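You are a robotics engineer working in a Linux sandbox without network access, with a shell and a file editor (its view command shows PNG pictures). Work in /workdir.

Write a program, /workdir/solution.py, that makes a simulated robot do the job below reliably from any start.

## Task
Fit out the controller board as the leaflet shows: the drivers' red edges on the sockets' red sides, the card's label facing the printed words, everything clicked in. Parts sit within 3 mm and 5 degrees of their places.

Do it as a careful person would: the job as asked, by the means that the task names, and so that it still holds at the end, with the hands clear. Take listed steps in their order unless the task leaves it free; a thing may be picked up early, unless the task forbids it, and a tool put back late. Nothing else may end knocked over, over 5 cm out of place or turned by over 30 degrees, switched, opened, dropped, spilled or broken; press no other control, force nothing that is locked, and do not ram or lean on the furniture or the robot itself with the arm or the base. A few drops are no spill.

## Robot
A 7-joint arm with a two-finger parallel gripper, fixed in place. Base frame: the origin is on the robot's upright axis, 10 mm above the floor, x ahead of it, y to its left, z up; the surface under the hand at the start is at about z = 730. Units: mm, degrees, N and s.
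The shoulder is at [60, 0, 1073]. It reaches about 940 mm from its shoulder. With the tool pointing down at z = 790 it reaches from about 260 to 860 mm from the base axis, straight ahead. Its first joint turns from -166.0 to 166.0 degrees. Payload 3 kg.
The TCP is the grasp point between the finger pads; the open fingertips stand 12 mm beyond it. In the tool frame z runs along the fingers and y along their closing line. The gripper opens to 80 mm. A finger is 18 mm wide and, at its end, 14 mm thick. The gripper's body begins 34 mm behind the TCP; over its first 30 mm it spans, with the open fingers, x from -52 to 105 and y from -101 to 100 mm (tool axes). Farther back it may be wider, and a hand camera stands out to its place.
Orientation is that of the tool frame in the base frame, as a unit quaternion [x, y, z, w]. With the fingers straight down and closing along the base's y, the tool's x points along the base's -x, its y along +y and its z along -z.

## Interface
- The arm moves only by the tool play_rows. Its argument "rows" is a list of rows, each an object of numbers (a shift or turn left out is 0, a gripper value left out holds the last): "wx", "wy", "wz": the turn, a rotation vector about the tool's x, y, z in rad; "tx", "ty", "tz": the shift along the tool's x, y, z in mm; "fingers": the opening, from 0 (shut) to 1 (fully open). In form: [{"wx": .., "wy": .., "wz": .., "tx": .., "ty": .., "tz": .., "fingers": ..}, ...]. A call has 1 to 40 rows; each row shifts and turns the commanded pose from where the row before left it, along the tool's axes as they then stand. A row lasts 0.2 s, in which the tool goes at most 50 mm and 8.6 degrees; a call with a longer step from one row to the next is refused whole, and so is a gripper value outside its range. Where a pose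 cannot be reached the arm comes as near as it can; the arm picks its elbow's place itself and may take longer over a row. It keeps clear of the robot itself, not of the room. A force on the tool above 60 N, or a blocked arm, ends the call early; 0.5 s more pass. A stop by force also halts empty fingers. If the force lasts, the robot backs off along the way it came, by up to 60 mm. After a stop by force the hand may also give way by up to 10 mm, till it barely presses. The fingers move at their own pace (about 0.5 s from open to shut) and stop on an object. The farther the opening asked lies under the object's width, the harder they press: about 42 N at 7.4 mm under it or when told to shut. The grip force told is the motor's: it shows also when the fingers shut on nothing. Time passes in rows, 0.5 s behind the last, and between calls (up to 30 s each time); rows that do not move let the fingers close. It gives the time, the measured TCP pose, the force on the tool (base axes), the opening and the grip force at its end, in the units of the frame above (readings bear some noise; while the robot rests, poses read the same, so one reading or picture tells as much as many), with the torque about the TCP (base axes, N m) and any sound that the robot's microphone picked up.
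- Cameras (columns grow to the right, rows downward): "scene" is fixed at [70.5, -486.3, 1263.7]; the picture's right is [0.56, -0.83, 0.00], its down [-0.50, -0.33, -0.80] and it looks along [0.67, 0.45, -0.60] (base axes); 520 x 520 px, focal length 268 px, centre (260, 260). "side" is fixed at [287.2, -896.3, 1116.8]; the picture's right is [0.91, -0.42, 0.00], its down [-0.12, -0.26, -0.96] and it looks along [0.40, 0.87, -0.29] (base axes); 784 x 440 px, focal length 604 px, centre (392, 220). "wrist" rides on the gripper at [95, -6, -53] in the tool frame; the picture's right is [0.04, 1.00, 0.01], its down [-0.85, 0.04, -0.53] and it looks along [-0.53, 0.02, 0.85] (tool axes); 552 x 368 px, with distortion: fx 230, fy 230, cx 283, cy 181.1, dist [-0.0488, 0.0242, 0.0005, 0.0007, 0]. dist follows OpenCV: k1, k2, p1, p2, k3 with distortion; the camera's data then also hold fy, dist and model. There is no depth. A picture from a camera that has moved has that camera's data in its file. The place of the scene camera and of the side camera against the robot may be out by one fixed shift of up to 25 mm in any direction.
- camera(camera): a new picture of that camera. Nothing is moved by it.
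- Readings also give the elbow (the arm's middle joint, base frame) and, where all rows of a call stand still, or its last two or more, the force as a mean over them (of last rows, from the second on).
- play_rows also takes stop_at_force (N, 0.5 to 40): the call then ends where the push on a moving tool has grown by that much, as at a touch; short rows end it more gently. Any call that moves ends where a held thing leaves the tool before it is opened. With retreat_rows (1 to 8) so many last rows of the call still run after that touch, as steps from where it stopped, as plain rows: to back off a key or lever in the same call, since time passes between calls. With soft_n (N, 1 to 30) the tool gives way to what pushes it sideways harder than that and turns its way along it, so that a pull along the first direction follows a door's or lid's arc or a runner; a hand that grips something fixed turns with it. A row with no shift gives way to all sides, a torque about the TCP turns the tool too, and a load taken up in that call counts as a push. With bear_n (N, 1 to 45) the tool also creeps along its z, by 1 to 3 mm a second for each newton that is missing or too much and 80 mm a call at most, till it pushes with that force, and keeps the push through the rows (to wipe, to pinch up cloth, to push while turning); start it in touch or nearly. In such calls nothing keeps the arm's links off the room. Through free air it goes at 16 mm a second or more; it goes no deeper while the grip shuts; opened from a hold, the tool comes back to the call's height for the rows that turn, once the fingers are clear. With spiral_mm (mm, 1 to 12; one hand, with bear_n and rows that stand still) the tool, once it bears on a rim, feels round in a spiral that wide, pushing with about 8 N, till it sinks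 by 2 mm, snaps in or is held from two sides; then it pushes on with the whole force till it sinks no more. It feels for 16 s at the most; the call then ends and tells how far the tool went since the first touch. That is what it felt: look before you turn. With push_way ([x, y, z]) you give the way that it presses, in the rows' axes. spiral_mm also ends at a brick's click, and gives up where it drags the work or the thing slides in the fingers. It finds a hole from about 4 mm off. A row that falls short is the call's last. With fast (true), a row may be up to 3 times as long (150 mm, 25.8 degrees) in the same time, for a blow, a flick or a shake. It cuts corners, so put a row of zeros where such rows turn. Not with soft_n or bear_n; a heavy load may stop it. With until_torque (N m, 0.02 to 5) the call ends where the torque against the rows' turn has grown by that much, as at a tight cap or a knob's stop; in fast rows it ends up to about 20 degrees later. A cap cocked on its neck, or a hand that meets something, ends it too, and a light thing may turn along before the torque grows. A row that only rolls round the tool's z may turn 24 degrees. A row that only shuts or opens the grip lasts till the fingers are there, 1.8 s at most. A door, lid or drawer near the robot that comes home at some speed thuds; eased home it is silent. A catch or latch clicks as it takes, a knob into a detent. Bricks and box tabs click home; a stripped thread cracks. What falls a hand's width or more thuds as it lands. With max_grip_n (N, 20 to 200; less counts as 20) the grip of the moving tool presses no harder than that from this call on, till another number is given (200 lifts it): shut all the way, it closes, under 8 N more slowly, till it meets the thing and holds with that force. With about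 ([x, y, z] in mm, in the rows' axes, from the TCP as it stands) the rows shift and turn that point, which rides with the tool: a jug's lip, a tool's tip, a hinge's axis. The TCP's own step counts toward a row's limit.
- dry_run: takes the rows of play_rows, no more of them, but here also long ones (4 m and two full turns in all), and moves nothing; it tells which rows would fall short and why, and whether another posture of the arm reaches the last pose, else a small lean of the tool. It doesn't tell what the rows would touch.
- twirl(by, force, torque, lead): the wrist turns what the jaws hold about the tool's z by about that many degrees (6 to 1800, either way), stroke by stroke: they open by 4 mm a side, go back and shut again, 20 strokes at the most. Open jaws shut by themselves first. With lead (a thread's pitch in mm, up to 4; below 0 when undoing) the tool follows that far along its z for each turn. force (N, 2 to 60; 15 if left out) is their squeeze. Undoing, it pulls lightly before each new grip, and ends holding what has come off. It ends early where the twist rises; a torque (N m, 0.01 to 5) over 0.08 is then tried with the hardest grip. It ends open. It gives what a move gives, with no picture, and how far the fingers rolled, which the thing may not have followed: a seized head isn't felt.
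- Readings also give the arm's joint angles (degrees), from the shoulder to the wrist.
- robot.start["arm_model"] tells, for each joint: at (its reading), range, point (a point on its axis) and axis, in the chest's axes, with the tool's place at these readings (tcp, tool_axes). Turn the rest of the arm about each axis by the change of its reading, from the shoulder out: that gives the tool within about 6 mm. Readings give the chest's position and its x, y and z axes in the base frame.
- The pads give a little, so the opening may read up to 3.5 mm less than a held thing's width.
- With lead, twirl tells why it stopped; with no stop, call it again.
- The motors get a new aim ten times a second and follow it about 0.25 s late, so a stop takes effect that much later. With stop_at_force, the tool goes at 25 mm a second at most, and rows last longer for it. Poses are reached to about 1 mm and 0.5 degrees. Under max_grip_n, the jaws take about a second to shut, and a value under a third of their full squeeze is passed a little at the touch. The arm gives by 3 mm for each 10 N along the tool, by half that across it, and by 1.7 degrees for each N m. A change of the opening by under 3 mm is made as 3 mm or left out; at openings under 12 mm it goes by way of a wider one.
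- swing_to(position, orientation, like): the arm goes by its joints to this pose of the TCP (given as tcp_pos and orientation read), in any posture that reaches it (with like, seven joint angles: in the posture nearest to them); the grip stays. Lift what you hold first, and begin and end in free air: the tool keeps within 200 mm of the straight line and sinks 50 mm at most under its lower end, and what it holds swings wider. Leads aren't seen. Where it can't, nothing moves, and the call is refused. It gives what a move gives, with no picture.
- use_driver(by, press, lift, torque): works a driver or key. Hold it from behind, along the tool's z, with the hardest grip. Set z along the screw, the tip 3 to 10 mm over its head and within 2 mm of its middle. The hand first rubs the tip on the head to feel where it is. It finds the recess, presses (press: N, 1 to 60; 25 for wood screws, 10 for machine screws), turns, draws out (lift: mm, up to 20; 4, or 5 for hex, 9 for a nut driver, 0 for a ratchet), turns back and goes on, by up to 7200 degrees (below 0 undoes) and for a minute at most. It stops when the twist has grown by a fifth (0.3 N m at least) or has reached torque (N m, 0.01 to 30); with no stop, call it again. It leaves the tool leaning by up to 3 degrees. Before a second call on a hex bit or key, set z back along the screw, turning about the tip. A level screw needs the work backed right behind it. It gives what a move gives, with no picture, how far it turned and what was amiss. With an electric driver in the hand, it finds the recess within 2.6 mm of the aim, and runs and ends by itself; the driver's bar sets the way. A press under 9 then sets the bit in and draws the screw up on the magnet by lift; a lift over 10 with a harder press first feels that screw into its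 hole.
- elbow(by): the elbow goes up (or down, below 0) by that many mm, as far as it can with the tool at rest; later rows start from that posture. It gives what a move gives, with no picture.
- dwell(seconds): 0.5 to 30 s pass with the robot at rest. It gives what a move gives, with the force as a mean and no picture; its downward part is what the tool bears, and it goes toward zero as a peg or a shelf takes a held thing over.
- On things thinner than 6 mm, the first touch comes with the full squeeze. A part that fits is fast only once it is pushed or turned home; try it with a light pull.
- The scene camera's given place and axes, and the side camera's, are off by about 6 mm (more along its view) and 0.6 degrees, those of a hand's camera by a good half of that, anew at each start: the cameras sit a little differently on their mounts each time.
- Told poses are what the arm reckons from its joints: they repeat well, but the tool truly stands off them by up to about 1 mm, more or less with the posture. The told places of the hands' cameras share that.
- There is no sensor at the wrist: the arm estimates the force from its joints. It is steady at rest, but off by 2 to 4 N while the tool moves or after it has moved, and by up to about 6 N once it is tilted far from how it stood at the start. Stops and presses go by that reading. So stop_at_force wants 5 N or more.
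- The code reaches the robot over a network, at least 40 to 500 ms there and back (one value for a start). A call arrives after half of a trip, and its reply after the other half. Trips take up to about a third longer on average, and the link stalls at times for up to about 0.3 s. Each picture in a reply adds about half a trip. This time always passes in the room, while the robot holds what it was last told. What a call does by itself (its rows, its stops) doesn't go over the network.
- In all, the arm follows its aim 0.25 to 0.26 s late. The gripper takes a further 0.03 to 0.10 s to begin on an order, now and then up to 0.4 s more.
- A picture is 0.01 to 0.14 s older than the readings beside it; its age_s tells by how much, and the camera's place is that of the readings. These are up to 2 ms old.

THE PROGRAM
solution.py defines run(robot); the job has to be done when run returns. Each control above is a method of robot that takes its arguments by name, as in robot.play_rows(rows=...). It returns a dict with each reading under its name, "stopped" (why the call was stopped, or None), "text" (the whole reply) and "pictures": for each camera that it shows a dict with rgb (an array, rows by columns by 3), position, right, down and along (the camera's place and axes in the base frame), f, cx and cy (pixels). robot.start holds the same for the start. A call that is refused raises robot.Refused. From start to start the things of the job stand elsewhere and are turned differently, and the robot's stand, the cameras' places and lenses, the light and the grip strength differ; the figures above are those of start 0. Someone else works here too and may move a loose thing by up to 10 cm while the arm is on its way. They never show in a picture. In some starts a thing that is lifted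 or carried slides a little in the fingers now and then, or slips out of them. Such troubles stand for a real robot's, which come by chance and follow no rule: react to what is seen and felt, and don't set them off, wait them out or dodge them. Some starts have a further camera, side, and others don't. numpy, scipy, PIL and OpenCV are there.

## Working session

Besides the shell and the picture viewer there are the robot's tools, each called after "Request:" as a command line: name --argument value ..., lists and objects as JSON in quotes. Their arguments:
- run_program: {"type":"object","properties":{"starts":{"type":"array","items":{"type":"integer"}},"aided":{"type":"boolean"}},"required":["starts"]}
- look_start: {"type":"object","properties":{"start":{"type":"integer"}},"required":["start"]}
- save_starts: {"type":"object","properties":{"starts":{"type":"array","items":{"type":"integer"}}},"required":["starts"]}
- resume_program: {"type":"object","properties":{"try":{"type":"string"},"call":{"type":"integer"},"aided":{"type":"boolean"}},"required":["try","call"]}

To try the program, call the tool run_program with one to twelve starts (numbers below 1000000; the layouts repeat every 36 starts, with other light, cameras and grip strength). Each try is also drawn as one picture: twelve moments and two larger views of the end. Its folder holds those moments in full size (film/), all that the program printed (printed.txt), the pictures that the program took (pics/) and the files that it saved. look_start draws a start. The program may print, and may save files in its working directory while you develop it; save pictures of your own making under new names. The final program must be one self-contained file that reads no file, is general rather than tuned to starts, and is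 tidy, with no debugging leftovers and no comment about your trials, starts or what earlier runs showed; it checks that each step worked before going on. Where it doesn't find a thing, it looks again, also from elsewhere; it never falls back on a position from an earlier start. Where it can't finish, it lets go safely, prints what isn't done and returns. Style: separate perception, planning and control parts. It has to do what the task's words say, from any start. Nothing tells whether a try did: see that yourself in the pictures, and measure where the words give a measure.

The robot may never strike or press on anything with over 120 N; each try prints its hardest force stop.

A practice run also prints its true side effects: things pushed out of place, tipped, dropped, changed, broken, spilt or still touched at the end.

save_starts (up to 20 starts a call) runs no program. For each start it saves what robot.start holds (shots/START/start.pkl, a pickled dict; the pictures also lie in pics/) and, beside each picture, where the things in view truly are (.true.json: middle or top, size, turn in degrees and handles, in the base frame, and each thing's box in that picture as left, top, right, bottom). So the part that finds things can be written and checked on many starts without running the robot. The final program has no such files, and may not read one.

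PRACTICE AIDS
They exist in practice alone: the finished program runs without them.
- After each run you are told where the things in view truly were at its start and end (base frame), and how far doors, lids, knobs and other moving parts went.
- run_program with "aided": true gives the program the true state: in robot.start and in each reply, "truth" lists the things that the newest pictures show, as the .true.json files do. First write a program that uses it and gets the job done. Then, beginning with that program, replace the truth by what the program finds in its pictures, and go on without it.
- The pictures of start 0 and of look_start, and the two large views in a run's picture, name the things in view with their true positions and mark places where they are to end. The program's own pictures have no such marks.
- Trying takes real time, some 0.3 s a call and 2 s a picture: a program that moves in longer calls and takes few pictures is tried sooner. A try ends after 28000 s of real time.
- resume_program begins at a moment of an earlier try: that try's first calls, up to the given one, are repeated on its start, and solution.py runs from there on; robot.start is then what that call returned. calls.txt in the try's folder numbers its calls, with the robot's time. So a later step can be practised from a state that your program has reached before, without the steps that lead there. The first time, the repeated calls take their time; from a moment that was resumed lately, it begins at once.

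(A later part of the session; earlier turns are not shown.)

```bash
cd /workdir && wc -l src/*.py dev/*.py && cat src/70_job.py
```

```text
   127 src/00_head.py
   215 src/10_drawings.py
   269 src/20_views.py
   255 src/30_parts.py
   154 src/35_world.py
    82 src/40_arm_model.py
   295 src/50_plan.py
    88 src/60_arm.py
   353 src/70_job.py
    65 dev/base0.py
    42 dev/base1.py
    52 dev/collect.py
     7 dev/exp2.py
   191 dev/exp_mech.py
    40 dev/fit_board.py
    37 dev/fit_parts.py
    43 dev/fit_parts2.py
    81 dev/geo.py
    89 dev/hooks.py
    18 dev/lib.py
    18 dev/mkworlds.py
    22 dev/mont.py
     8 dev/t1.py
    32 dev/t_fit.py
    29 dev/t_plan.py
    27 dev/t_survey.py
    19 dev/truths.py
  2658 total


# ======================================================================================
# Control: the job
# ======================================================================================

class Job:
    CALIBRATION_VIEWS = ((-90, -5, 60, 150), (0, -25, 10, 175), (90, -30, 0, 175), (90, 3, 95, 140), (180, 0, 70, 140))
    FEELING = ((0, 0), (1, 0), (-1, 0), (0, 1), (0, -1), (2, 0), (-2, 0), (1, 1), (-1, 1), (1, -1), (-1, -1))

    def __init__(self, robot):
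        self.robot, self.arm, self.kinematics = robot, Arm(robot), Kinematics(robot.start)
        self.bracket = apply(inverse(self.arm.tool), robot.start["pictures"]["wrist"]["position"])
        self.world = self.planner = self.held = self.grasp = None

    # ---- finding things

    def kit_guesses(self):
        """Rough poses of the kit: from the fixed cameras first, then from looks around."""
        around = (600, 0, 748)
        for name in ("scene", "side"):
            if name in self.robot.start["pictures"]:
                yield spot_kit(View(self.robot.start["pictures"][name]), around)[1]
        for way in (0, 35, -35, 65, -65):
            self.arm.move(hand(apply(turn(EZ, way), (480, 0, 1120)), way, -10))
            yield spot_kit(self.arm.look(), around)[1]

    def take_bearings(self):
        """Measure the kit, the camera's seat and the leaflet. Gives the views taken."""
        for kit in self.kit_guesses():
            way, front = heading(kit[:3, 3]), heading(kit[:3, 1])
            if abs(wrap(front - way)) > 70 or not 420 < np.hypot(*kit[:2, 3]) < 820:
                continue
            self.arm.move(hand(apply(kit, (60, -120, 270)), front, 10), opening=80)
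            wide = self.arm.look()
            self.arm.move(eye_at(apply(kit, (0, -90, 210)), front, -10, self.bracket))
            views = [self.arm.look()]
            spots = [spot_controller(views[0], kit, 0.965, 70)]
            if spots[0][0] < 0.45:
                continue
            kit = shift(*spots[0][1][:2, 3], kit[2, 3] + 4) @ turn(EZ, heading(spots[0][1][:3, 0]))
            for yaw, tilt, back, height in self.CALIBRATION_VIEWS:
                T = eye_at(kit[:3, 3] + apply(turn(EZ, way + yaw), (-back, 0, height)), way + yaw, tilt, self.bracket)
                if self.kinematics.posture(T) is not None:
                    self.arm.move(T)
                    view = self.arm.look()
                    spot = spot_controller(view, kit, 0.965, 70)
                    if spot[0] > 0.5:
                        views.append(view)
                        spots.append(spot)
            if len(views) > 3:
                kit, scale, self.arm.mount = calibrate(views, spots)
                for view in (wide, *views):
                    view.set_mount(self.arm.mount)
                self.world = World([wide, *views], kit, scale)
                self.world.leaflet.pose = find_leaflet([wide, views[0]], kit, self.world.table)
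                for seat in self.world.seats[:len(DRIVER_SOCKETS)]:
                    seat.home = seat.home @ turn(EZ, 90 + 90 * red_side(views, self.world, seat))
                self.planner = Planner(self.kinematics, self.world)
                return [wide, *views]
        raise Trouble("the controller board was not found")

    def sweep(self, spots, height):
        """Look down from above spots in the kit's frame."""
        views = []
        for x, y in spots:
            T = self.planner.overlook(apply(self.world.kit.pose, (x, y, height)), self.bracket, hand_yaw(self.arm.aim))
            if T is not None and self.planner.route(self.arm.aim, T):
                self.travel(T, opening=80)
                views.append(self.arm.look())
        return views

    def search(self, views=()):
        """Look over the table for the parts whose places are not known, closer and wider while some are missing."""
        world, views = self.world, list(views)
        sweeps = [([(-230, 100), (0, 110), (230, 100), (260, -100), (0, -130), (-260, -100)], 235),
                  ([(-330, -20), (-200, 20), (-300, 150), (-120, 170), (120, 130), (320, 90), (190, 10), (340, -40),
                    (150, -160), (0, -20), (-150, -160)], 165),
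                  ([(-400, -180), (-150, -250), (150, -250), (420, -180), (430, 40), (-250, 250), (-420, 220)], 235)]
        for spots, height in sweeps:
            views += self.sweep(spots, height)
            self.follow_kit(views)
            self.forget_moved(views)
            missing = sorted((part for part in world.parts if part.pose is None),
                             key=lambda part: (SEARCH_ORDER.index(part.colour), -part.shape.radius))
            survey = Survey(views, world, {part.colour for part in missing})
            for part in missing:
                sighting = survey.sight(part, 5)
                if sighting and not self.accept(part, sighting, 0.1) and sighting.merit > 0.4:
                    self.inspect(part, apply(sighting.pose, part.shape.middle))
                if part.pose is not None:
                    survey.strike_out(part)
                if world.heaps is None:
                    world.heaps = survey.heaps()
                    survey.strike_out(world.heaps)
            if all(part.pose is not None for part in world.parts):
                return

    def follow_kit(self, views):
        """Find the kit again if it has slid."""
        world = self.world
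        near = best_views(views, world.board.middle, 2)
        if near and not world.refit(world.board, near):
            share, T, _ = spot_controller(near[0], world.board.pose, world.scale, 130)
            if share > 0.5:
                world.kit.pose = world.board.pose = shift(*T[:2, 3], world.board.pose[2, 3]) @ turn(EZ, heading(T[:3, 0]))
                world.refit(world.board, near)

    def forget_moved(self, views):
        for part in self.world.parts:
            if part.pose is not None and not part.seated and colour_misses(views, self.world, part):
                part.pose = None

    @staticmethod
    def accept(part, sighting, caution=0.0):
        sure = sighting is not None and sighting.merit > LEAST_MERIT[part.kind] + caution
        part.pose, part.resting = (sighting.pose, sighting.resting) if sure else (None, False)
        return sure

    def look_at(self, point, yaw, size=0.0):
        poses = self.planner.viewpoints(point, yaw, size, self.load())
        if not poses:
            raise Trouble("there is no way to look at a place")
        views = []
        for T in sorted(poses, key=lambda T: gap(T, self.arm.aim)[0]):
            self.travel(T)
            views.append(self.arm.look())
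        return views

    def inspect(self, part, point):
        """Measure the pose of a part that lies near a point. Tells whether it is there."""
        world, size, views = self.world, 45 * (part.kind == "fan"), []
        upright = part.pose is not None and angle(part.pose[:3, 2], EZ) < 20
        yaw = heading(part.pose[:3, 0]) + 180 if upright else hand_yaw(self.arm.aim)
        for _ in range(2):
            views += self.look_at(point, yaw, size)
            sighting = Finder(views, world, part, point).search()
            if sighting.merit < LEAST_MERIT[part.kind] + 0.3:
                others = Survey(views, world, [part.colour], point, (110, 110)).sight(part, 2)
                sighting = max(filter(None, (sighting, others)), key=lambda found: found.merit)
            middle = apply(sighting.pose, part.shape.middle)
            plain = sighting.resting and sighting.merit > LEAST_MERIT[part.kind] + 0.2 and np.linalg.norm(middle - point) < 30
            if plain or sighting.merit < 0.4:
                break
            point, yaw = middle, hand_yaw(self.arm.aim)
            yaw += 90 if yaw < heading(point) + 45 else -90
        self.accept(part, sighting)
        self.forget_moved(views)
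        return part.pose is not None

    # ---- handling parts

    def load(self):
        return apply(self.grasp.hold, self.held.shape.skin.points[::5]) if self.held else NO_LOAD

    def travel(self, goal, opening=None):
        route = self.planner.route(self.arm.aim, goal, self.load())
        if route is None:
            raise Trouble("there is no route for the hand")
        if abs(self.arm.joints[2]) > 45:
            self.arm.move(route[0])
            self.arm.note(self.robot.elbow(by=150))
        self.arm.move(*route, opening=opening)
        if self.held and self.arm.width < 0.4:
            raise Trouble("the part slipped out")

    def pick(self, part, grasp):
        arm, above = self.arm, raised(grasp.tool, 27)
        self.travel(above, opening=grasp.opening)
        arm.settle(above)
        if arm.lower(raised(grasp.tool, 2), 4, 9) > 1.5 or arm.lower(grasp.tool, 1, 6) > 1.8:
            raise Trouble("the fingers met something on the way down")
        if arm.stopped:
            arm.play([raised(arm.aim, 0.5)])
        arm.grip(0)
        if not -2.8 < arm.width - grasp.width < 1.5 or arm.width < 0.4:
            arm.grip(grasp.opening)
            raise Trouble("the fingers did not close on the part as planned")
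        off = inverse(arm.tool) @ grasp.tool
        self.held, part.pose = part, None
        self.grasp = grasp._replace(hold=twist(np.r_[off[:3, 3], rotvec(off)] * [1, 0, 1, 0, 1, 0]) @ grasp.hold)
        arm.move(raised(arm.aim, 16), step=8)

    def check_hold(self, views):
        """Take note of a slide of the held part. Tells whether it slid."""
        found = find_hold(views, self.world, self.held, self.grasp.hold)
        points = self.held.shape.corners
        slid = np.linalg.norm(apply(found.pose, points) - apply(self.grasp.hold, points), axis=1).max() > 99
        if slid:
            self.grasp = self.grasp._replace(hold=found.pose)
        return slid

    def release(self, play):
        self.arm.grip(self.grasp.width + play)
        self.held.pose, self.held.resting = self.arm.tool @ self.grasp.hold, False
        self.held = None
        self.arm.move(raised(self.arm.aim, 24), step=12)

    def put(self, seat, purpose):
        """Stand or lay the held part down."""
        arm, part = self.arm, self.held
        stands = self.world.stands(part.kind)
        if purpose == "stand" and stands:
            views = self.look_at(np.mean(stands, 0)[:3, 3], heading(self.world.kit.pose[:3, 1]))
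            self.world.refit(self.world.kit, views)
        else:
            self.travel(raised(arm.aim, 30))
            views = [arm.look()]
        self.check_hold(views)
        terrain = Terrain(self.world)
        places = (self.planner.place(part, self.grasp, seat, way, terrain) for way in (purpose, "lay", "shift"))
        place = next(filter(None, places), None)
        if place is None:
            raise Trouble("there is no room to put the part down")
        self.travel(raised(place.tool, place.entry + 14))
        for x, y in self.FEELING[:7] if place.entry else self.FEELING[:1]:
            goal = shift(self.world.kit.pose[:3, :3] @ (1.6 * y, 1.1 * x, 0)) @ place.tool
            if arm.lower(raised(goal, place.entry + 3), 4, 8) < 1.5:
                arm.settle(raised(goal, place.entry + 3))
                arm.lower(goal, 1, 6)
            if not place.entry or arm.tool[2, 3] < goal[2, 3] + place.entry - 2.5:
                return self.release(10 if place.entry else 14)
            arm.move(raised(arm.aim, 4))
        raise Trouble("the part did not go into its holder")

    def insert(self, seat):
        """Push the held part into its seat and let go. Tells whether it clicked."""
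        arm, world = self.arm, self.world
        goal = world.home(seat) @ inverse(self.grasp.hold)
        views = self.look_at(world.home(seat)[:3, 3], hand_yaw(goal))
        if not world.refit(world.board, views):
            self.follow_kit(views)
        self.check_hold(views)
        home = world.home(seat) @ inverse(self.grasp.hold)
        self.travel(raised(home, seat.depth + 14))
        for x, y in self.FEELING:
            goal = home @ shift(1.7 * x, 1.7 * y, 0)
            if arm.lower(raised(goal, seat.depth + 2.5), 4, 8) > 1.5:
                raise Trouble("the part met something above its seat")
            arm.settle(raised(goal, seat.depth + 2.5))
            rest = arm.force
            touch = arm.lower(raised(goal, -1), 0.9, 6)
            clicked = arm.press(rest, 21, goal[2, 3] - 2)
            height = arm.tool[2, 3] - goal[2, 3]
            if clicked or height < seat.depth - 1.8 or touch - height > 0.6:
                clicked = clicked or arm.press(rest, 48, goal[2, 3] - 2)
                if clicked or arm.tool[2, 3] < goal[2, 3] + seat.depth - 2:
                    arm.ease()
                    self.release(9)
                    return clicked
            arm.move(raised(goal, seat.depth + 2.5), step=8)
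        raise Trouble("the part did not go into its seat")

    def press_top(self, part, seat):
        """Press a part that stands in its seat home with the shut fingertips. Tells whether it clicked."""
        arm = self.arm
        goal = self.world.home(seat) @ hand((0, 0, part.shape.corners[:, 2].max() + 12), 180)
        goal = goal if self.planner.reaches(goal) else goal @ HALF_TURN
        self.travel(raised(goal, seat.depth + 5), opening=0)
        arm.settle(raised(goal, seat.depth + 5))
        rest = arm.force
        arm.lower(raised(goal, -1), 1, 6)
        clicked = arm.press(rest, 48, goal[2, 3] - 2)
        arm.move(raised(goal, seat.depth + 15), step=10)
        return clicked

    def check_seat(self, part, seat):
        """Look at a part in its seat. Gives how far off home it is in mm and degrees, or None if it is not there."""
        home = self.world.home(seat)
        views = self.look_at(apply(home, part.shape.middle), heading(self.world.board.pose[:3, 1]) + 45, 45 * (part.kind == "fan"))
        self.world.refit(self.world.board, views)
        home = self.world.home(seat)
        sighting = Finder(views, self.world, part, apply(home, part.shape.middle)).refine(home, False)
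        if sighting.merit < 0.7:
            return None
        part.pose = sighting.pose
        ways = [home, home @ HALF_TURN] if part.kind in ("fuse", "fan") else [home]
        return min((gap(sighting.pose, way) for way in ways), key=lambda off: off[1])

    def fit(self, seat):
        """Bring a part into a seat, by as many regrasps as it takes."""
        part, hard = None, []
        for _ in range(14):
            try:
                if any(other.pose is None for other in self.world.parts if other not in self.lost):
                    self.search()
                    self.lost = [other for other in self.world.parts if other.pose is None]
                loose = [other for other in self.world.parts if other.shape is seat.shape and not other.seated and other.pose is not None]
                if not loose:
                    return
                if part not in loose:
                    part = min(loose, key=lambda other: np.linalg.norm(other.middle - self.planner.bench[0][0]) + 1000 * hard.count(other))
                if not self.inspect(part, part.middle):
                    continue
                grasp, purpose = self.planner.plan(part, seat)
                if grasp is None:
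                    self.make_room(part, seat)
                    hard.append(part)
                    part = None
                    continue
                self.pick(part, grasp)
                if purpose != "seat":
                    self.put(seat, purpose)
                elif self.finish_seat(part, seat, self.insert(seat)):
                    return
            except Trouble as trouble:
                print(f"{seat.name}: {trouble}")
                self.recover(seat)

    def finish_seat(self, part, seat, clicked):
        off = self.check_seat(part, seat)
        if off and not clicked and off[0] < seat.depth + 1 and off[1] < 20:
            clicked = self.press_top(part, seat)
            off = self.check_seat(part, seat)
        if off and off[0] < (3 if clicked else 1.2) and off[1] < (20 if clicked else 5):
            part.pose, part.seated, seat.part = self.world.home(seat), True, part
        return part.seated

    def make_room(self, part, seat):
        other = self.planner.hindrance(part, seat)
        if other and self.inspect(other, other.middle):
            grasp, purpose = self.planner.plan(other, None)
            if grasp:
                self.pick(other, grasp)
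                self.put(None, purpose)

    def recover(self, seat):
        """After a trouble: get clear, lay a held part on the bench, or look where it fell."""
        arm, part = self.arm, self.held
        arm.play(arm.through(raised(arm.aim, 20), step=10))
        if part and arm.width > 0.4:
            self.put(seat, "lay")
        elif part:
            self.held = None
            self.inspect(part, np.r_[arm.tool[:2, 3], self.world.table + 12])

    def work(self):
        self.lost = []
        self.search(self.take_bearings())
        self.lost = [part for part in self.world.parts if part.pose is None]
        for seat in self.world.seats:
            self.fit(seat)
        self.travel(hand(apply(self.world.kit.pose, (0, -130, 170)), hand_yaw(self.arm.aim)))


def run(robot):
    job = Job(robot)
    try:
        job.work()
    except (Trouble, robot.Refused) as trouble:
        print("Stopped:", trouble)
    undone = [seat.name for seat in job.world.seats if seat.part is None] if job.world else ["everything"]
    print("Not done: " + ", ".join(undone) if undone else "All parts are clicked in.")
```

```bash
cd /workdir && cat src/50_plan.py src/60_arm.py
```

```text
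BODY = box_points([box((40, 200), (-45, -34)), box((62, 204), (-100, -45)), box((24, 60), (-75, -47), -40),
                   box((56, 30), (-80, -58), 48), box((20, 36), (-80, -50), 86), box((7, 36), (-85, -58), 99.5),
                   box((7, 36), (-90, -66), 106.5)], 7)
WRIST = np.array([(58 * np.cos(a), 58 * np.sin(a), z) for a in np.arange(0, 6.2, 0.35) for z in range(-260, -100, 25)])
HAND_OUTLINE = np.vstack([BODY[::3], WRIST, box_points([box((18, 110), (-34, 12))], 18)])


class Terrain:
    """The height of everything known, on a 1 mm grid in the kit's frame."""
    HALF = np.array([720, 540])

    def __init__(self, world, *but):
        self.frame = inverse(world.kit.pose)
        self.heights = np.full(2 * self.HALF[::-1] + 1, world.table - world.kit.pose[2, 3], np.float32)
        blocks = np.vstack([apply(self.frame @ thing.pose, corners(thing.shape.boxes)) for thing in world.known(*but)])
        for block in sorted(blocks, key=lambda points: points[:, 2].max()):
            outline = cv2.convexHull(np.int32(np.rint(4 * (block[:, :2] + self.HALF))))
            cv2.fillConvexPoly(self.heights, outline, float(block[:, 2].max()), shift=2)
        self.widened = {0: self.heights}

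    def sink(self, poses, points, margin):
        """For each pose, how far it must rise to get the points above everything within the margin."""
        if margin not in self.widened:
            brush = cv2.getStructuringElement(cv2.MORPH_ELLIPSE, (2 * margin + 1,) * 2)
            self.widened[margin] = cv2.dilate(self.heights, brush)
        T = np.float32(self.frame @ poses)
        q = T[..., :3, :3] @ np.float32(points).T + T[..., :3, 3:]
        x, y = (np.clip(q[..., k, :] + (half + 0.5), 0, 2 * half).astype(np.int32) for k, half in enumerate(self.HALF.tolist()))
        return (self.widened[margin][y, x] - q[..., 2, :]).max(-1)

    def flight(self, poses, load):
        """For each pose, how far it must rise to pass well over everything, also over parts not yet seen."""
        points = np.vstack([HAND_OUTLINE, load])
        T = self.frame @ poses
        lowest = (T[..., 2, :3] @ points.T).min(-1) + T[..., 2, 3]
        return np.maximum(self.sink(poses, points, 22) + 10, 42 - lowest)


@functools.lru_cache(maxsize=64)
def pad_points(width, opening, margin):
    """The room that the fingers sweep between two openings."""
    shut, wide = finger_boxes(min(width + 2 * margin + 1.5, opening)), finger_boxes(opening)
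    swept = np.stack([np.minimum(shut[:, 0], wide[:, 0]), np.maximum(shut[:, 1], wide[:, 1])], 1)
    points = box_points(swept, 2.5 + margin / 2)
    return points[box_distance(points + 0.5 * EZ, swept) > -0.1]


def grip_choices(part, scale):
    """Where the pads may close on a part: the axis, the block and a penalty."""
    boxes, whole = part.shape.boxes, np.array([part.shape.corners.min(0), part.shape.corners.max(0)])
    if part.kind == "driver":
        board, sink = scale * box((15.2, 20.3), (-2.5, 1.6)), scale * box((9, 14), (3, 14.5))
        return [(1, board, 0), (0, board, 0), (1, sink, 0.2), (0, sink, 0.2), (2, scale * box((9, 14), (-8.5, 14.5)), 0.35)]
    if part.kind == "fuse":
        body = scale * box((19, 4.6), (3, 12.3))
        return [(0, body, 0), (1, body, 0), (2, whole, 0.4)]
    if part.kind == "card":
        top = scale * box((24, 2.1), (16, 32))
        return [(0, top, 0.05), (1, top, 0), (2, whole, 0.1)]
    return [(0, boxes[0], 0), (1, boxes[0], 0)] + ([(2, whole, 0.3)] if part.kind == "plug" else [])


def seating_hold(part, scale):
    """The part's pose in the tool frame while it is pushed home, and its width between the pads."""
    height, width = {"driver": (1.6 * scale + 13.6, 14), "fuse": (14, 5), "card": (20.5 * scale + 12, 2.1),
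                     "plug": (15, 12.6), "fan": (13.8, 40)}[part.kind]
    return inverse(hand((0, 0, height), 180)), width * scale


def tilt_for(hold, face):
    """The hand's tilt that brings a face of the held part down, and by how much that face then still leans."""
    x, y, z = hold[:3, :3] @ face
    return np.degrees(np.arctan2(x, z)), np.degrees(np.arcsin(min(abs(y), 1)))


NO_LOAD = np.zeros((0, 3))
Grasp = collections.namedtuple("Grasp", "merit tool opening width hold bite")
Place = collections.namedtuple("Place", "tool entry")


class Planner:
    """Chooses views, grasps, places and routes that keep the hand clear and in reach."""
    SETTLES = {"driver": 15, "plug": 3, "fuse": 3, "card": 3, "fan": 12}

    def __init__(self, kinematics, world):
        self.kinematics, self.world = kinematics, world
        self.bench = self.list_bench()

    def reaches(self, T, terrain=None):
        joints = self.kinematics.posture(T)
        if joints is None:
            return False
        _, points, _ = self.kinematics.forward(joints)
        forearm = points[5] + np.array([[0], [120], [240]]) * unit(points[3] - points[5])
        return forearm[0, 2] > self.world.table + 95 and (
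            terrain is None or terrain.sink(np.eye(4), (forearm[:, None] + 80 * sphere_points(40)).reshape(-1, 3), 5) < 0)

    def list_bench(self):
        """Spots on the table before the kit, each with a yaw at which the hand can tip both ways; the easiest first."""
        kit, places = self.world.kit.pose, []
        for x, y, side in itertools.product(range(-280, 281, 40), (-160, -200), (90, -90, 60, -60, 120, -120)):
            spot = apply(kit, (x, y, self.world.table - kit[2, 3]))
            yaw = heading(kit[:3, 1]) + side
            if all(self.reaches(hand(spot + 15 * EZ, yaw, tilt)) for tilt in (-55, 38)):
                strain = (abs(np.hypot(*spot[:2]) - 490) / 60 + abs(abs(wrap(yaw - heading(spot))) - 90) / 30
                          + abs(x) / 300 + (side < 0) + (y > -200) / 2 + (abs(side) != 90))
                places.append((strain, spot, yaw))
        return [place[1:] for place in sorted(places, key=lambda place: place[0])]

    def route(self, A, B, load=NO_LOAD):
        """Poses from A up, over everything and down to B, or None."""
        terrain, routes = Terrain(self.world), []
        hub = apply(self.world.kit.pose, (0, -110, 70))
        for vias in ([], [pose(A[:3, :3], hub), pose(B[:3, :3], hub)]):
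            stops = [A, *vias, B]
            poses = np.array([A] + [T for pair in zip(stops, stops[1:]) for T in between(*pair, 35)])
            heights = poses[:, 2, 3] + np.maximum(terrain.flight(poses, load), 0)
            poses[:, 2, 3] = np.minimum(np.maximum.accumulate(heights), np.maximum.accumulate(heights[::-1])[::-1])
            routes.append((heights.max() + 120 * len(vias) / 2, poses))
        for _, poses in sorted(routes, key=lambda route: route[0]):
            if self.kinematics.stretch(poses).max() < 0.985 and all(self.reaches(T) for T in poses[1::4]):
                return [poses[0], *poses, poses[-1], B]
        return None

    def viewpoints(self, point, yaw, size=0.0, load=NO_LOAD):
        """Two tool poses, as near a yaw as may be, that show a point from aslant and outside the hand's shadow."""
        terrain, options = Terrain(self.world), []
        for change in range(-165, 181, 15):
            middle = hand(point + (55 + size) * EZ, yaw + change)
            poses = np.array([middle @ shift(size - 62, side, 0) for side in (-48, 48)])
            lift = max(terrain.flight(poses, load).max(), 0)
            options.append((lift + 0.35 * abs(change), raised(poses, lift)))
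        for _, poses in sorted(options, key=lambda option: option[0]):
            if all(self.reaches(raised(T, 15), terrain) for T in poses):
                return list(poses)
        return []

    def overlook(self, eye, bracket, yaw):
        """A tool pose with the camera at or near a point, looking down, or None."""
        terrain, front = Terrain(self.world), heading(self.world.kit.pose[:3, 1])
        yaws = sorted((front, front + 180), key=lambda option: abs(hand_yaw(hand(eye, option)) - yaw)) + [heading(eye) + 175]
        for nearer, option in itertools.product((0, 40, 80, 120), yaws):
            T = eye_at(eye - nearer * unit(eye * [1, 1, 0]), option, -20, bracket)
            if terrain.flight(T, NO_LOAD) < 0 and self.reaches(raised(T, 15), terrain):
                return T
        return None

    def grasps(self, part, terrain):
        """All ways to take a part as it lies, the best first."""
        found, cloud = [], box_points(part.shape.boxes, max(2, part.shape.radius / 12))
        for axis, block, penalty in grip_choices(part, self.world.scale):
            way, centre, width = part.pose[:3, axis], apply(part.pose, block.mean(0)), block[1, axis] - block[0, axis]
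            lean = 90 - angle(way, EZ)
            if abs(lean) > 42:
                continue
            roll, across = np.clip(lean, -14, 14) * (abs(lean) > 6), unit(np.cross(way, EZ))
            gripped = shift(centre) @ turn(across, roll - lean) @ shift(-centre) @ part.pose
            tools = np.array([shift(centre + slide * across) @ turn(across, roll) @ hand((0, 0, 0), heading(way) + side, tilt) @ shift(0, 0, -5)
                              for side in (90, -90) for tilt in (-56, -52, -48, -42, -30, -15, 0, 15, 26, 33, 37) for slide in range(-10, 11, 2)])
            faces, _, cell = list(face_grid(block, 0.9, False))[2 * axis]
            wider = cloud[np.abs(cloud[:, axis] - block[:, axis].mean()) > width / 2 + 0.8]
            span = 2 * np.abs((apply(part.pose, cloud) - centre) @ gripped[:3, axis]).max() if part.kind != "fan" else width
            body = np.maximum(terrain.sink(tools, np.vstack([BODY, WRIST]), 5) + 1.5, 0)
            for margin, play, cramped in ((4, 13, 0), (2, 9, 0.1), (0, 5, 0.3)):
                lifted = tools.copy()
                lifted[:, 2, 3] += np.maximum(body, terrain.sink(tools, pad_points(width, span + play, margin), margin) + 0.6)
                into = np.linalg.inv(lifted) @ gripped
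                bite = np.clip(pad_depth(into, faces) / 2.5, 0, 1).sum(1) / min(len(faces), 45 / cell)
                bite *= (pad_depth(into, wider) < -0.7).all(1)
                off = np.linalg.norm((into @ np.r_[block.mean(0), 1])[:, :3] - 5 * EZ, axis=1)
                merit = (np.sqrt(np.minimum(bite, 1)) - 0.02 * off - 0.25 * (1 + lifted[:, 2, 2])
                         - 0.012 * abs(lean - roll) - 0.008 * abs(roll) - penalty - cramped)
                found += [Grasp(merit[i], lifted[i], span + play, width, into[i], bite[i]) for i in np.flatnonzero(bite > 0.005)]
        return sorted(found, key=lambda grasp: -grasp.merit)

    def seating_grasp(self, part, at, seat, terrain):
        """The grasp from which an upright part goes straight into its seat, or None."""
        hold, width = seating_hold(part, self.world.scale)
        if angle(at[:3, 2], EZ) > 14:
            return None
        ways = (np.eye(4), HALF_TURN)
        for (margin, play), hand_way, part_way in itertools.product(((2, 11), (0, 6)), ways, ways[:1 + (part.kind in ("fuse", "fan"))]):
            tool = at @ part_way @ inverse(hold @ hand_way)
            if (self.fits(tool, width, width + play, margin, terrain) < 0 and self.reaches(tool, terrain)
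                    and self.reaches(raised(tool, 70)) and self.reaches(self.world.home(seat) @ inverse(hold @ hand_way))):
                return Grasp(1, tool, width + play, width, hold @ hand_way, 1)
        return None

    @staticmethod
    def fits(tool, width, opening, margin, terrain):
        """How far the hand must rise from a pose to have room to open; below 0 it has."""
        return max(terrain.sink(tool, pad_points(width, opening, margin), margin) + 0.3,
                   terrain.sink(tool, np.vstack([BODY, WRIST]), 5) + 1.2)

    def on_bench(self, part, grasp, tilt, aligned, drop, terrain, places):
        """The places on the bench at which the hand can let a part go with a tilt, dropping it by drop at most."""
        for spot, yaw in places:
            tool = hand((0, 0, 0), 0, tilt)
            tool = turn(EZ, yaw - aligned * heading((tool @ grasp.hold)[:3, 2])) @ tool
            held = apply(tool @ grasp.hold, part.shape.corners)
            tool = shift(*(spot - held.mean(0))[:2], spot[2] - held[:, 2].min() + 0.3) @ tool
            lift = max(self.fits(tool, grasp.width, grasp.width + 14, 2, terrain), 0)
            room = part.kind == "fan" or max(terrain.sink(hand(spot + 18 * EZ, yaw, lean), BODY, 5) for lean in (-52, 34)) < 0
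            if (lift <= drop and room and terrain.sink(tool @ grasp.hold, part.shape.skin.points, 22) < 0
                    and self.reaches(tool, terrain)):
                yield Place(raised(tool, lift), 0)

    def stand_place(self, part, grasp, seat, terrain):
        """Where the held part can be left upright, ready for its seating grasp, or None."""
        upright, lean = tilt_for(grasp.hold, -EZ)
        settles = self.SETTLES[part.kind]
        if lean > settles or not -62 - settles < upright < 46 + settles:
            return None
        if part.kind in ("fuse", "card"):
            tools = [stand @ way @ inverse(grasp.hold) for stand in self.world.stands(part.kind) for way in (np.eye(4), HALF_TURN)]
            lifts = [max(self.fits(tool, grasp.width, grasp.width + 10, 2, terrain), 0.5) for tool in tools]
            entry = self.world.scale * (6.4 if part.kind == "fuse" else 9.8)
            places = (Place(raised(tool, lift), entry - lift) for tool, lift in zip(tools, lifts)
                      if lift < 2 and self.reaches(tool, terrain) and self.reaches(raised(tool, 60)))
        else:
            tilts = [upright - np.sign(upright) * min(left, abs(upright)) for left in np.linspace(0, settles, 4)]
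            tilts = [tilt for tilt in tilts if floor_gap(part, grasp, tilt) < 0.5][:1]
            places = (place for tilt in tilts for place in self.on_bench(part, grasp, tilt, False, 0.6, terrain, self.bench))
        return next((place for place in places if self.seating_grasp(part, stood(place, grasp), seat, terrain)), None)

    def lay_place(self, part, grasp, terrain, sideways, places):
        """Where the held part can be laid on the bench; sideways, it lies ready to be stood up. Or None."""
        faces = [face for face in part.shape.rests if abs(face[2]) < 0.35 or not sideways]
        tilt, lean = min((tilt_for(grasp.hold, face) for face in faces), key=lambda found: abs(found[0]) + 3 * found[1])
        left = abs(tilt - np.clip(tilt, -50, 33))
        if sideways and max(left, lean) > 20:
            return None
        aligned = abs((hand((0, 0, 0), 0, tilt) @ grasp.hold)[2, 2]) < 0.6
        return next(self.on_bench(part, grasp, np.clip(tilt, -50, 33), aligned, 3 if sideways else 12, terrain, places), None)

    def plan(self, part, seat, *ignored):
        """The next grasp that brings a part nearer to its seat, and what it is for: seat, stand, lay or shift."""
        terrain = Terrain(self.world, part, *ignored)
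        grasp = self.seating_grasp(part, part.pose, seat, terrain) if seat else None
        if grasp:
            return grasp, "seat"
        grasps = self.grasps(part, terrain)
        for purpose in ("stand", "lay", "shift") if seat else ("clear",):
            fit = [grasp for grasp in grasps if purpose != "stand" or self.may_stand(part, grasp)]
            if purpose == "lay":
                fit = [grasp for grasp in fit if grasp.merit > grasps[0].merit - 0.3 and part.kind != "fan"]
            for grasp in fit[:150]:
                if (self.reaches(grasp.tool, terrain) and self.reaches(raised(grasp.tool, 60))
                        and self.place(part, grasp, seat, purpose, terrain)):
                    return grasp, purpose
        return None, None

    def may_stand(self, part, grasp):
        """Whether a grasp is sure enough to stand the part up, and the hand can tip that far."""
        upright, lean = tilt_for(grasp.hold, -EZ)
        settles = self.SETTLES[part.kind]
        if lean > settles or not (abs(upright) < 30 or part.resting and grasp.opening > grasp.width + 8):
            return False
        if part.kind in ("fuse", "card"):
            return -56 < upright < 44 and (part.kind == "card" or grasp.bite > 0.05)
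        return floor_gap(part, grasp, upright - np.sign(upright) * min(settles, abs(upright))) < 0.5 and grasp.bite > 0.3

    def place(self, part, grasp, seat, purpose, terrain):
        if purpose == "stand":
            return self.stand_place(part, grasp, seat, terrain)
        places = sorted(self.bench, key=lambda place: -np.linalg.norm(place[0] - self.bench[0][0])) if purpose == "clear" else self.bench
        return self.lay_place(part, grasp, terrain, purpose == "lay", places)

    def hindrance(self, part, seat):
        """A loose part that keeps the hand from another, or None."""
        loose = [other for other in self.world.parts if other is not part and other.pose is not None and not other.seated
                 and np.linalg.norm(other.middle - part.middle) < other.shape.radius + 60]
        loose.sort(key=lambda other: np.linalg.norm(other.middle - part.middle))
        return next((other for other in loose if self.plan(part, seat, other)[0]), loose[0] if loose else None)


def pad_depth(into, points):
    """How far inside the pads' outline points lie, for many poses in the tool frame."""
    q = into[:, :3, :3] @ points.T + into[:, :3, 3:]
    return np.minimum(9 - np.abs(q[:, 0]), 8 - np.abs(q[:, 2] - 4))


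def floor_gap(part, grasp, tilt):
    """How far above a level floor a held part still is when the tilted hand is as low as it may go."""
    up = np.array([-np.sin(np.radians(tilt)), 0, -np.cos(np.radians(tilt))])
    lowest = min((BODY @ up).min() - 1.2, (corners(box((18, 0), (-4, 12))) @ up).min() - 0.3)
    return (apply(grasp.hold, part.shape.corners) @ up).min() - lowest


def stood(place, grasp):
    """The pose of a part once it has settled upright."""
    T = place.tool @ grasp.hold
    return shift(T[:3, 3]) @ lay(-EZ, T)


# ======================================================================================
# Control: the arm
# ======================================================================================

class Trouble(Exception):
    """A step did not go as planned."""


class Arm:
    """Plays rows and keeps track of the pose that the arm is aiming at."""

    def __init__(self, robot):
        self.robot = robot
        self.mount = np.eye(4)
        self.note(robot.start)
        self.aim = self.tool

    def note(self, reply):
        self.tool = pose(Rotation.from_quat(reply["orientation"]).as_matrix(), reply["tcp_pos"])
        self.force, self.joints = np.array(reply["wrist_force"]), np.array(reply["joint angles"])
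        self.width, self.stopped, self.text = reply["width"], reply.get("stopped"), reply.get("text", "")

    def heard(self, *sounds):
        return any(sound in line for line in self.text.splitlines() if line.startswith("heard") for sound in sounds)

    def play(self, poses, opening=None, **options):
        """Go through the poses, a row each. Tells whether the arm got through them unstopped."""
        steps = [inverse(A) @ B for A, B in zip([self.aim, *poses], poses)]
        rows = [dict(zip(("tx", "ty", "tz", "wx", "wy", "wz"), map(float, (*D[:3, 3], *rotvec(D))))) for D in steps]
        if opening is not None:
            rows[0]["fingers"] = float(np.clip(opening / 80, 0, 1))
        for first in range(0, len(rows), 40):
            self.note(self.robot.play_rows(rows=rows[first:first + 40], **options))
            if self.stopped or "out of reach" in self.text:
                self.aim = self.tool
                return False
        self.aim = poses[-1]
        return True

    def through(self, *goals, step=40.0):
        poses = [self.aim]
        for goal in goals:
            poses += between(poses[-1], goal, step)
        return poses[1:]

    def move(self, *goals, step=40.0, opening=None):
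        """Move through free air; the measured pose then corrects the belief about the aim."""
        if not self.play(self.through(*goals, step=step), opening):
            raise Trouble(self.stopped or "a pose was out of reach")
        off = inverse(self.aim) @ self.tool
        distance, degrees = gap(self.aim, self.tool)
        self.aim = self.aim @ twist((0.5 if distance < 2 and degrees < 1 else 1) * np.r_[off[:3, 3], rotvec(off)])

    def settle(self, goal):
        """Go to a pose close by and work off what is left of the error."""
        for _ in range(3):
            self.move(goal, step=10)
            if gap(self.tool, goal)[0] < 0.3:
                break

    def lower(self, goal, step, force):
        """Go to a pose, or till something is touched. Gives how far above the pose the tool then is."""
        self.play(self.through(goal, step=step), stop_at_force=force)
        return self.tool[2, 3] - goal[2, 3]

    def press(self, rest, force, lowest):
        """Press down, giving way sideways, till a click is heard (True) or the force or the lowest height is reached."""
        for _ in range(30):
            push = self.force - rest
            if self.heard("snap", "click"):
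                return True
            if push[2] > force or self.tool[2, 3] < lowest:
                return False
            if not self.play(self.through(shift(*0.06 * push[:2], -1.8) @ self.aim, step=0.6)):
                return self.heard("snap", "click")
        return False

    def ease(self):
        """Stop pressing."""
        self.play(self.through(self.tool, step=6))

    def grip(self, opening, **options):
        self.play([self.aim], opening, **options)

    def look(self):
        return View(self.robot.camera(camera="wrist")["pictures"]["wrist"], self.tool, self.width, self.mount)
```

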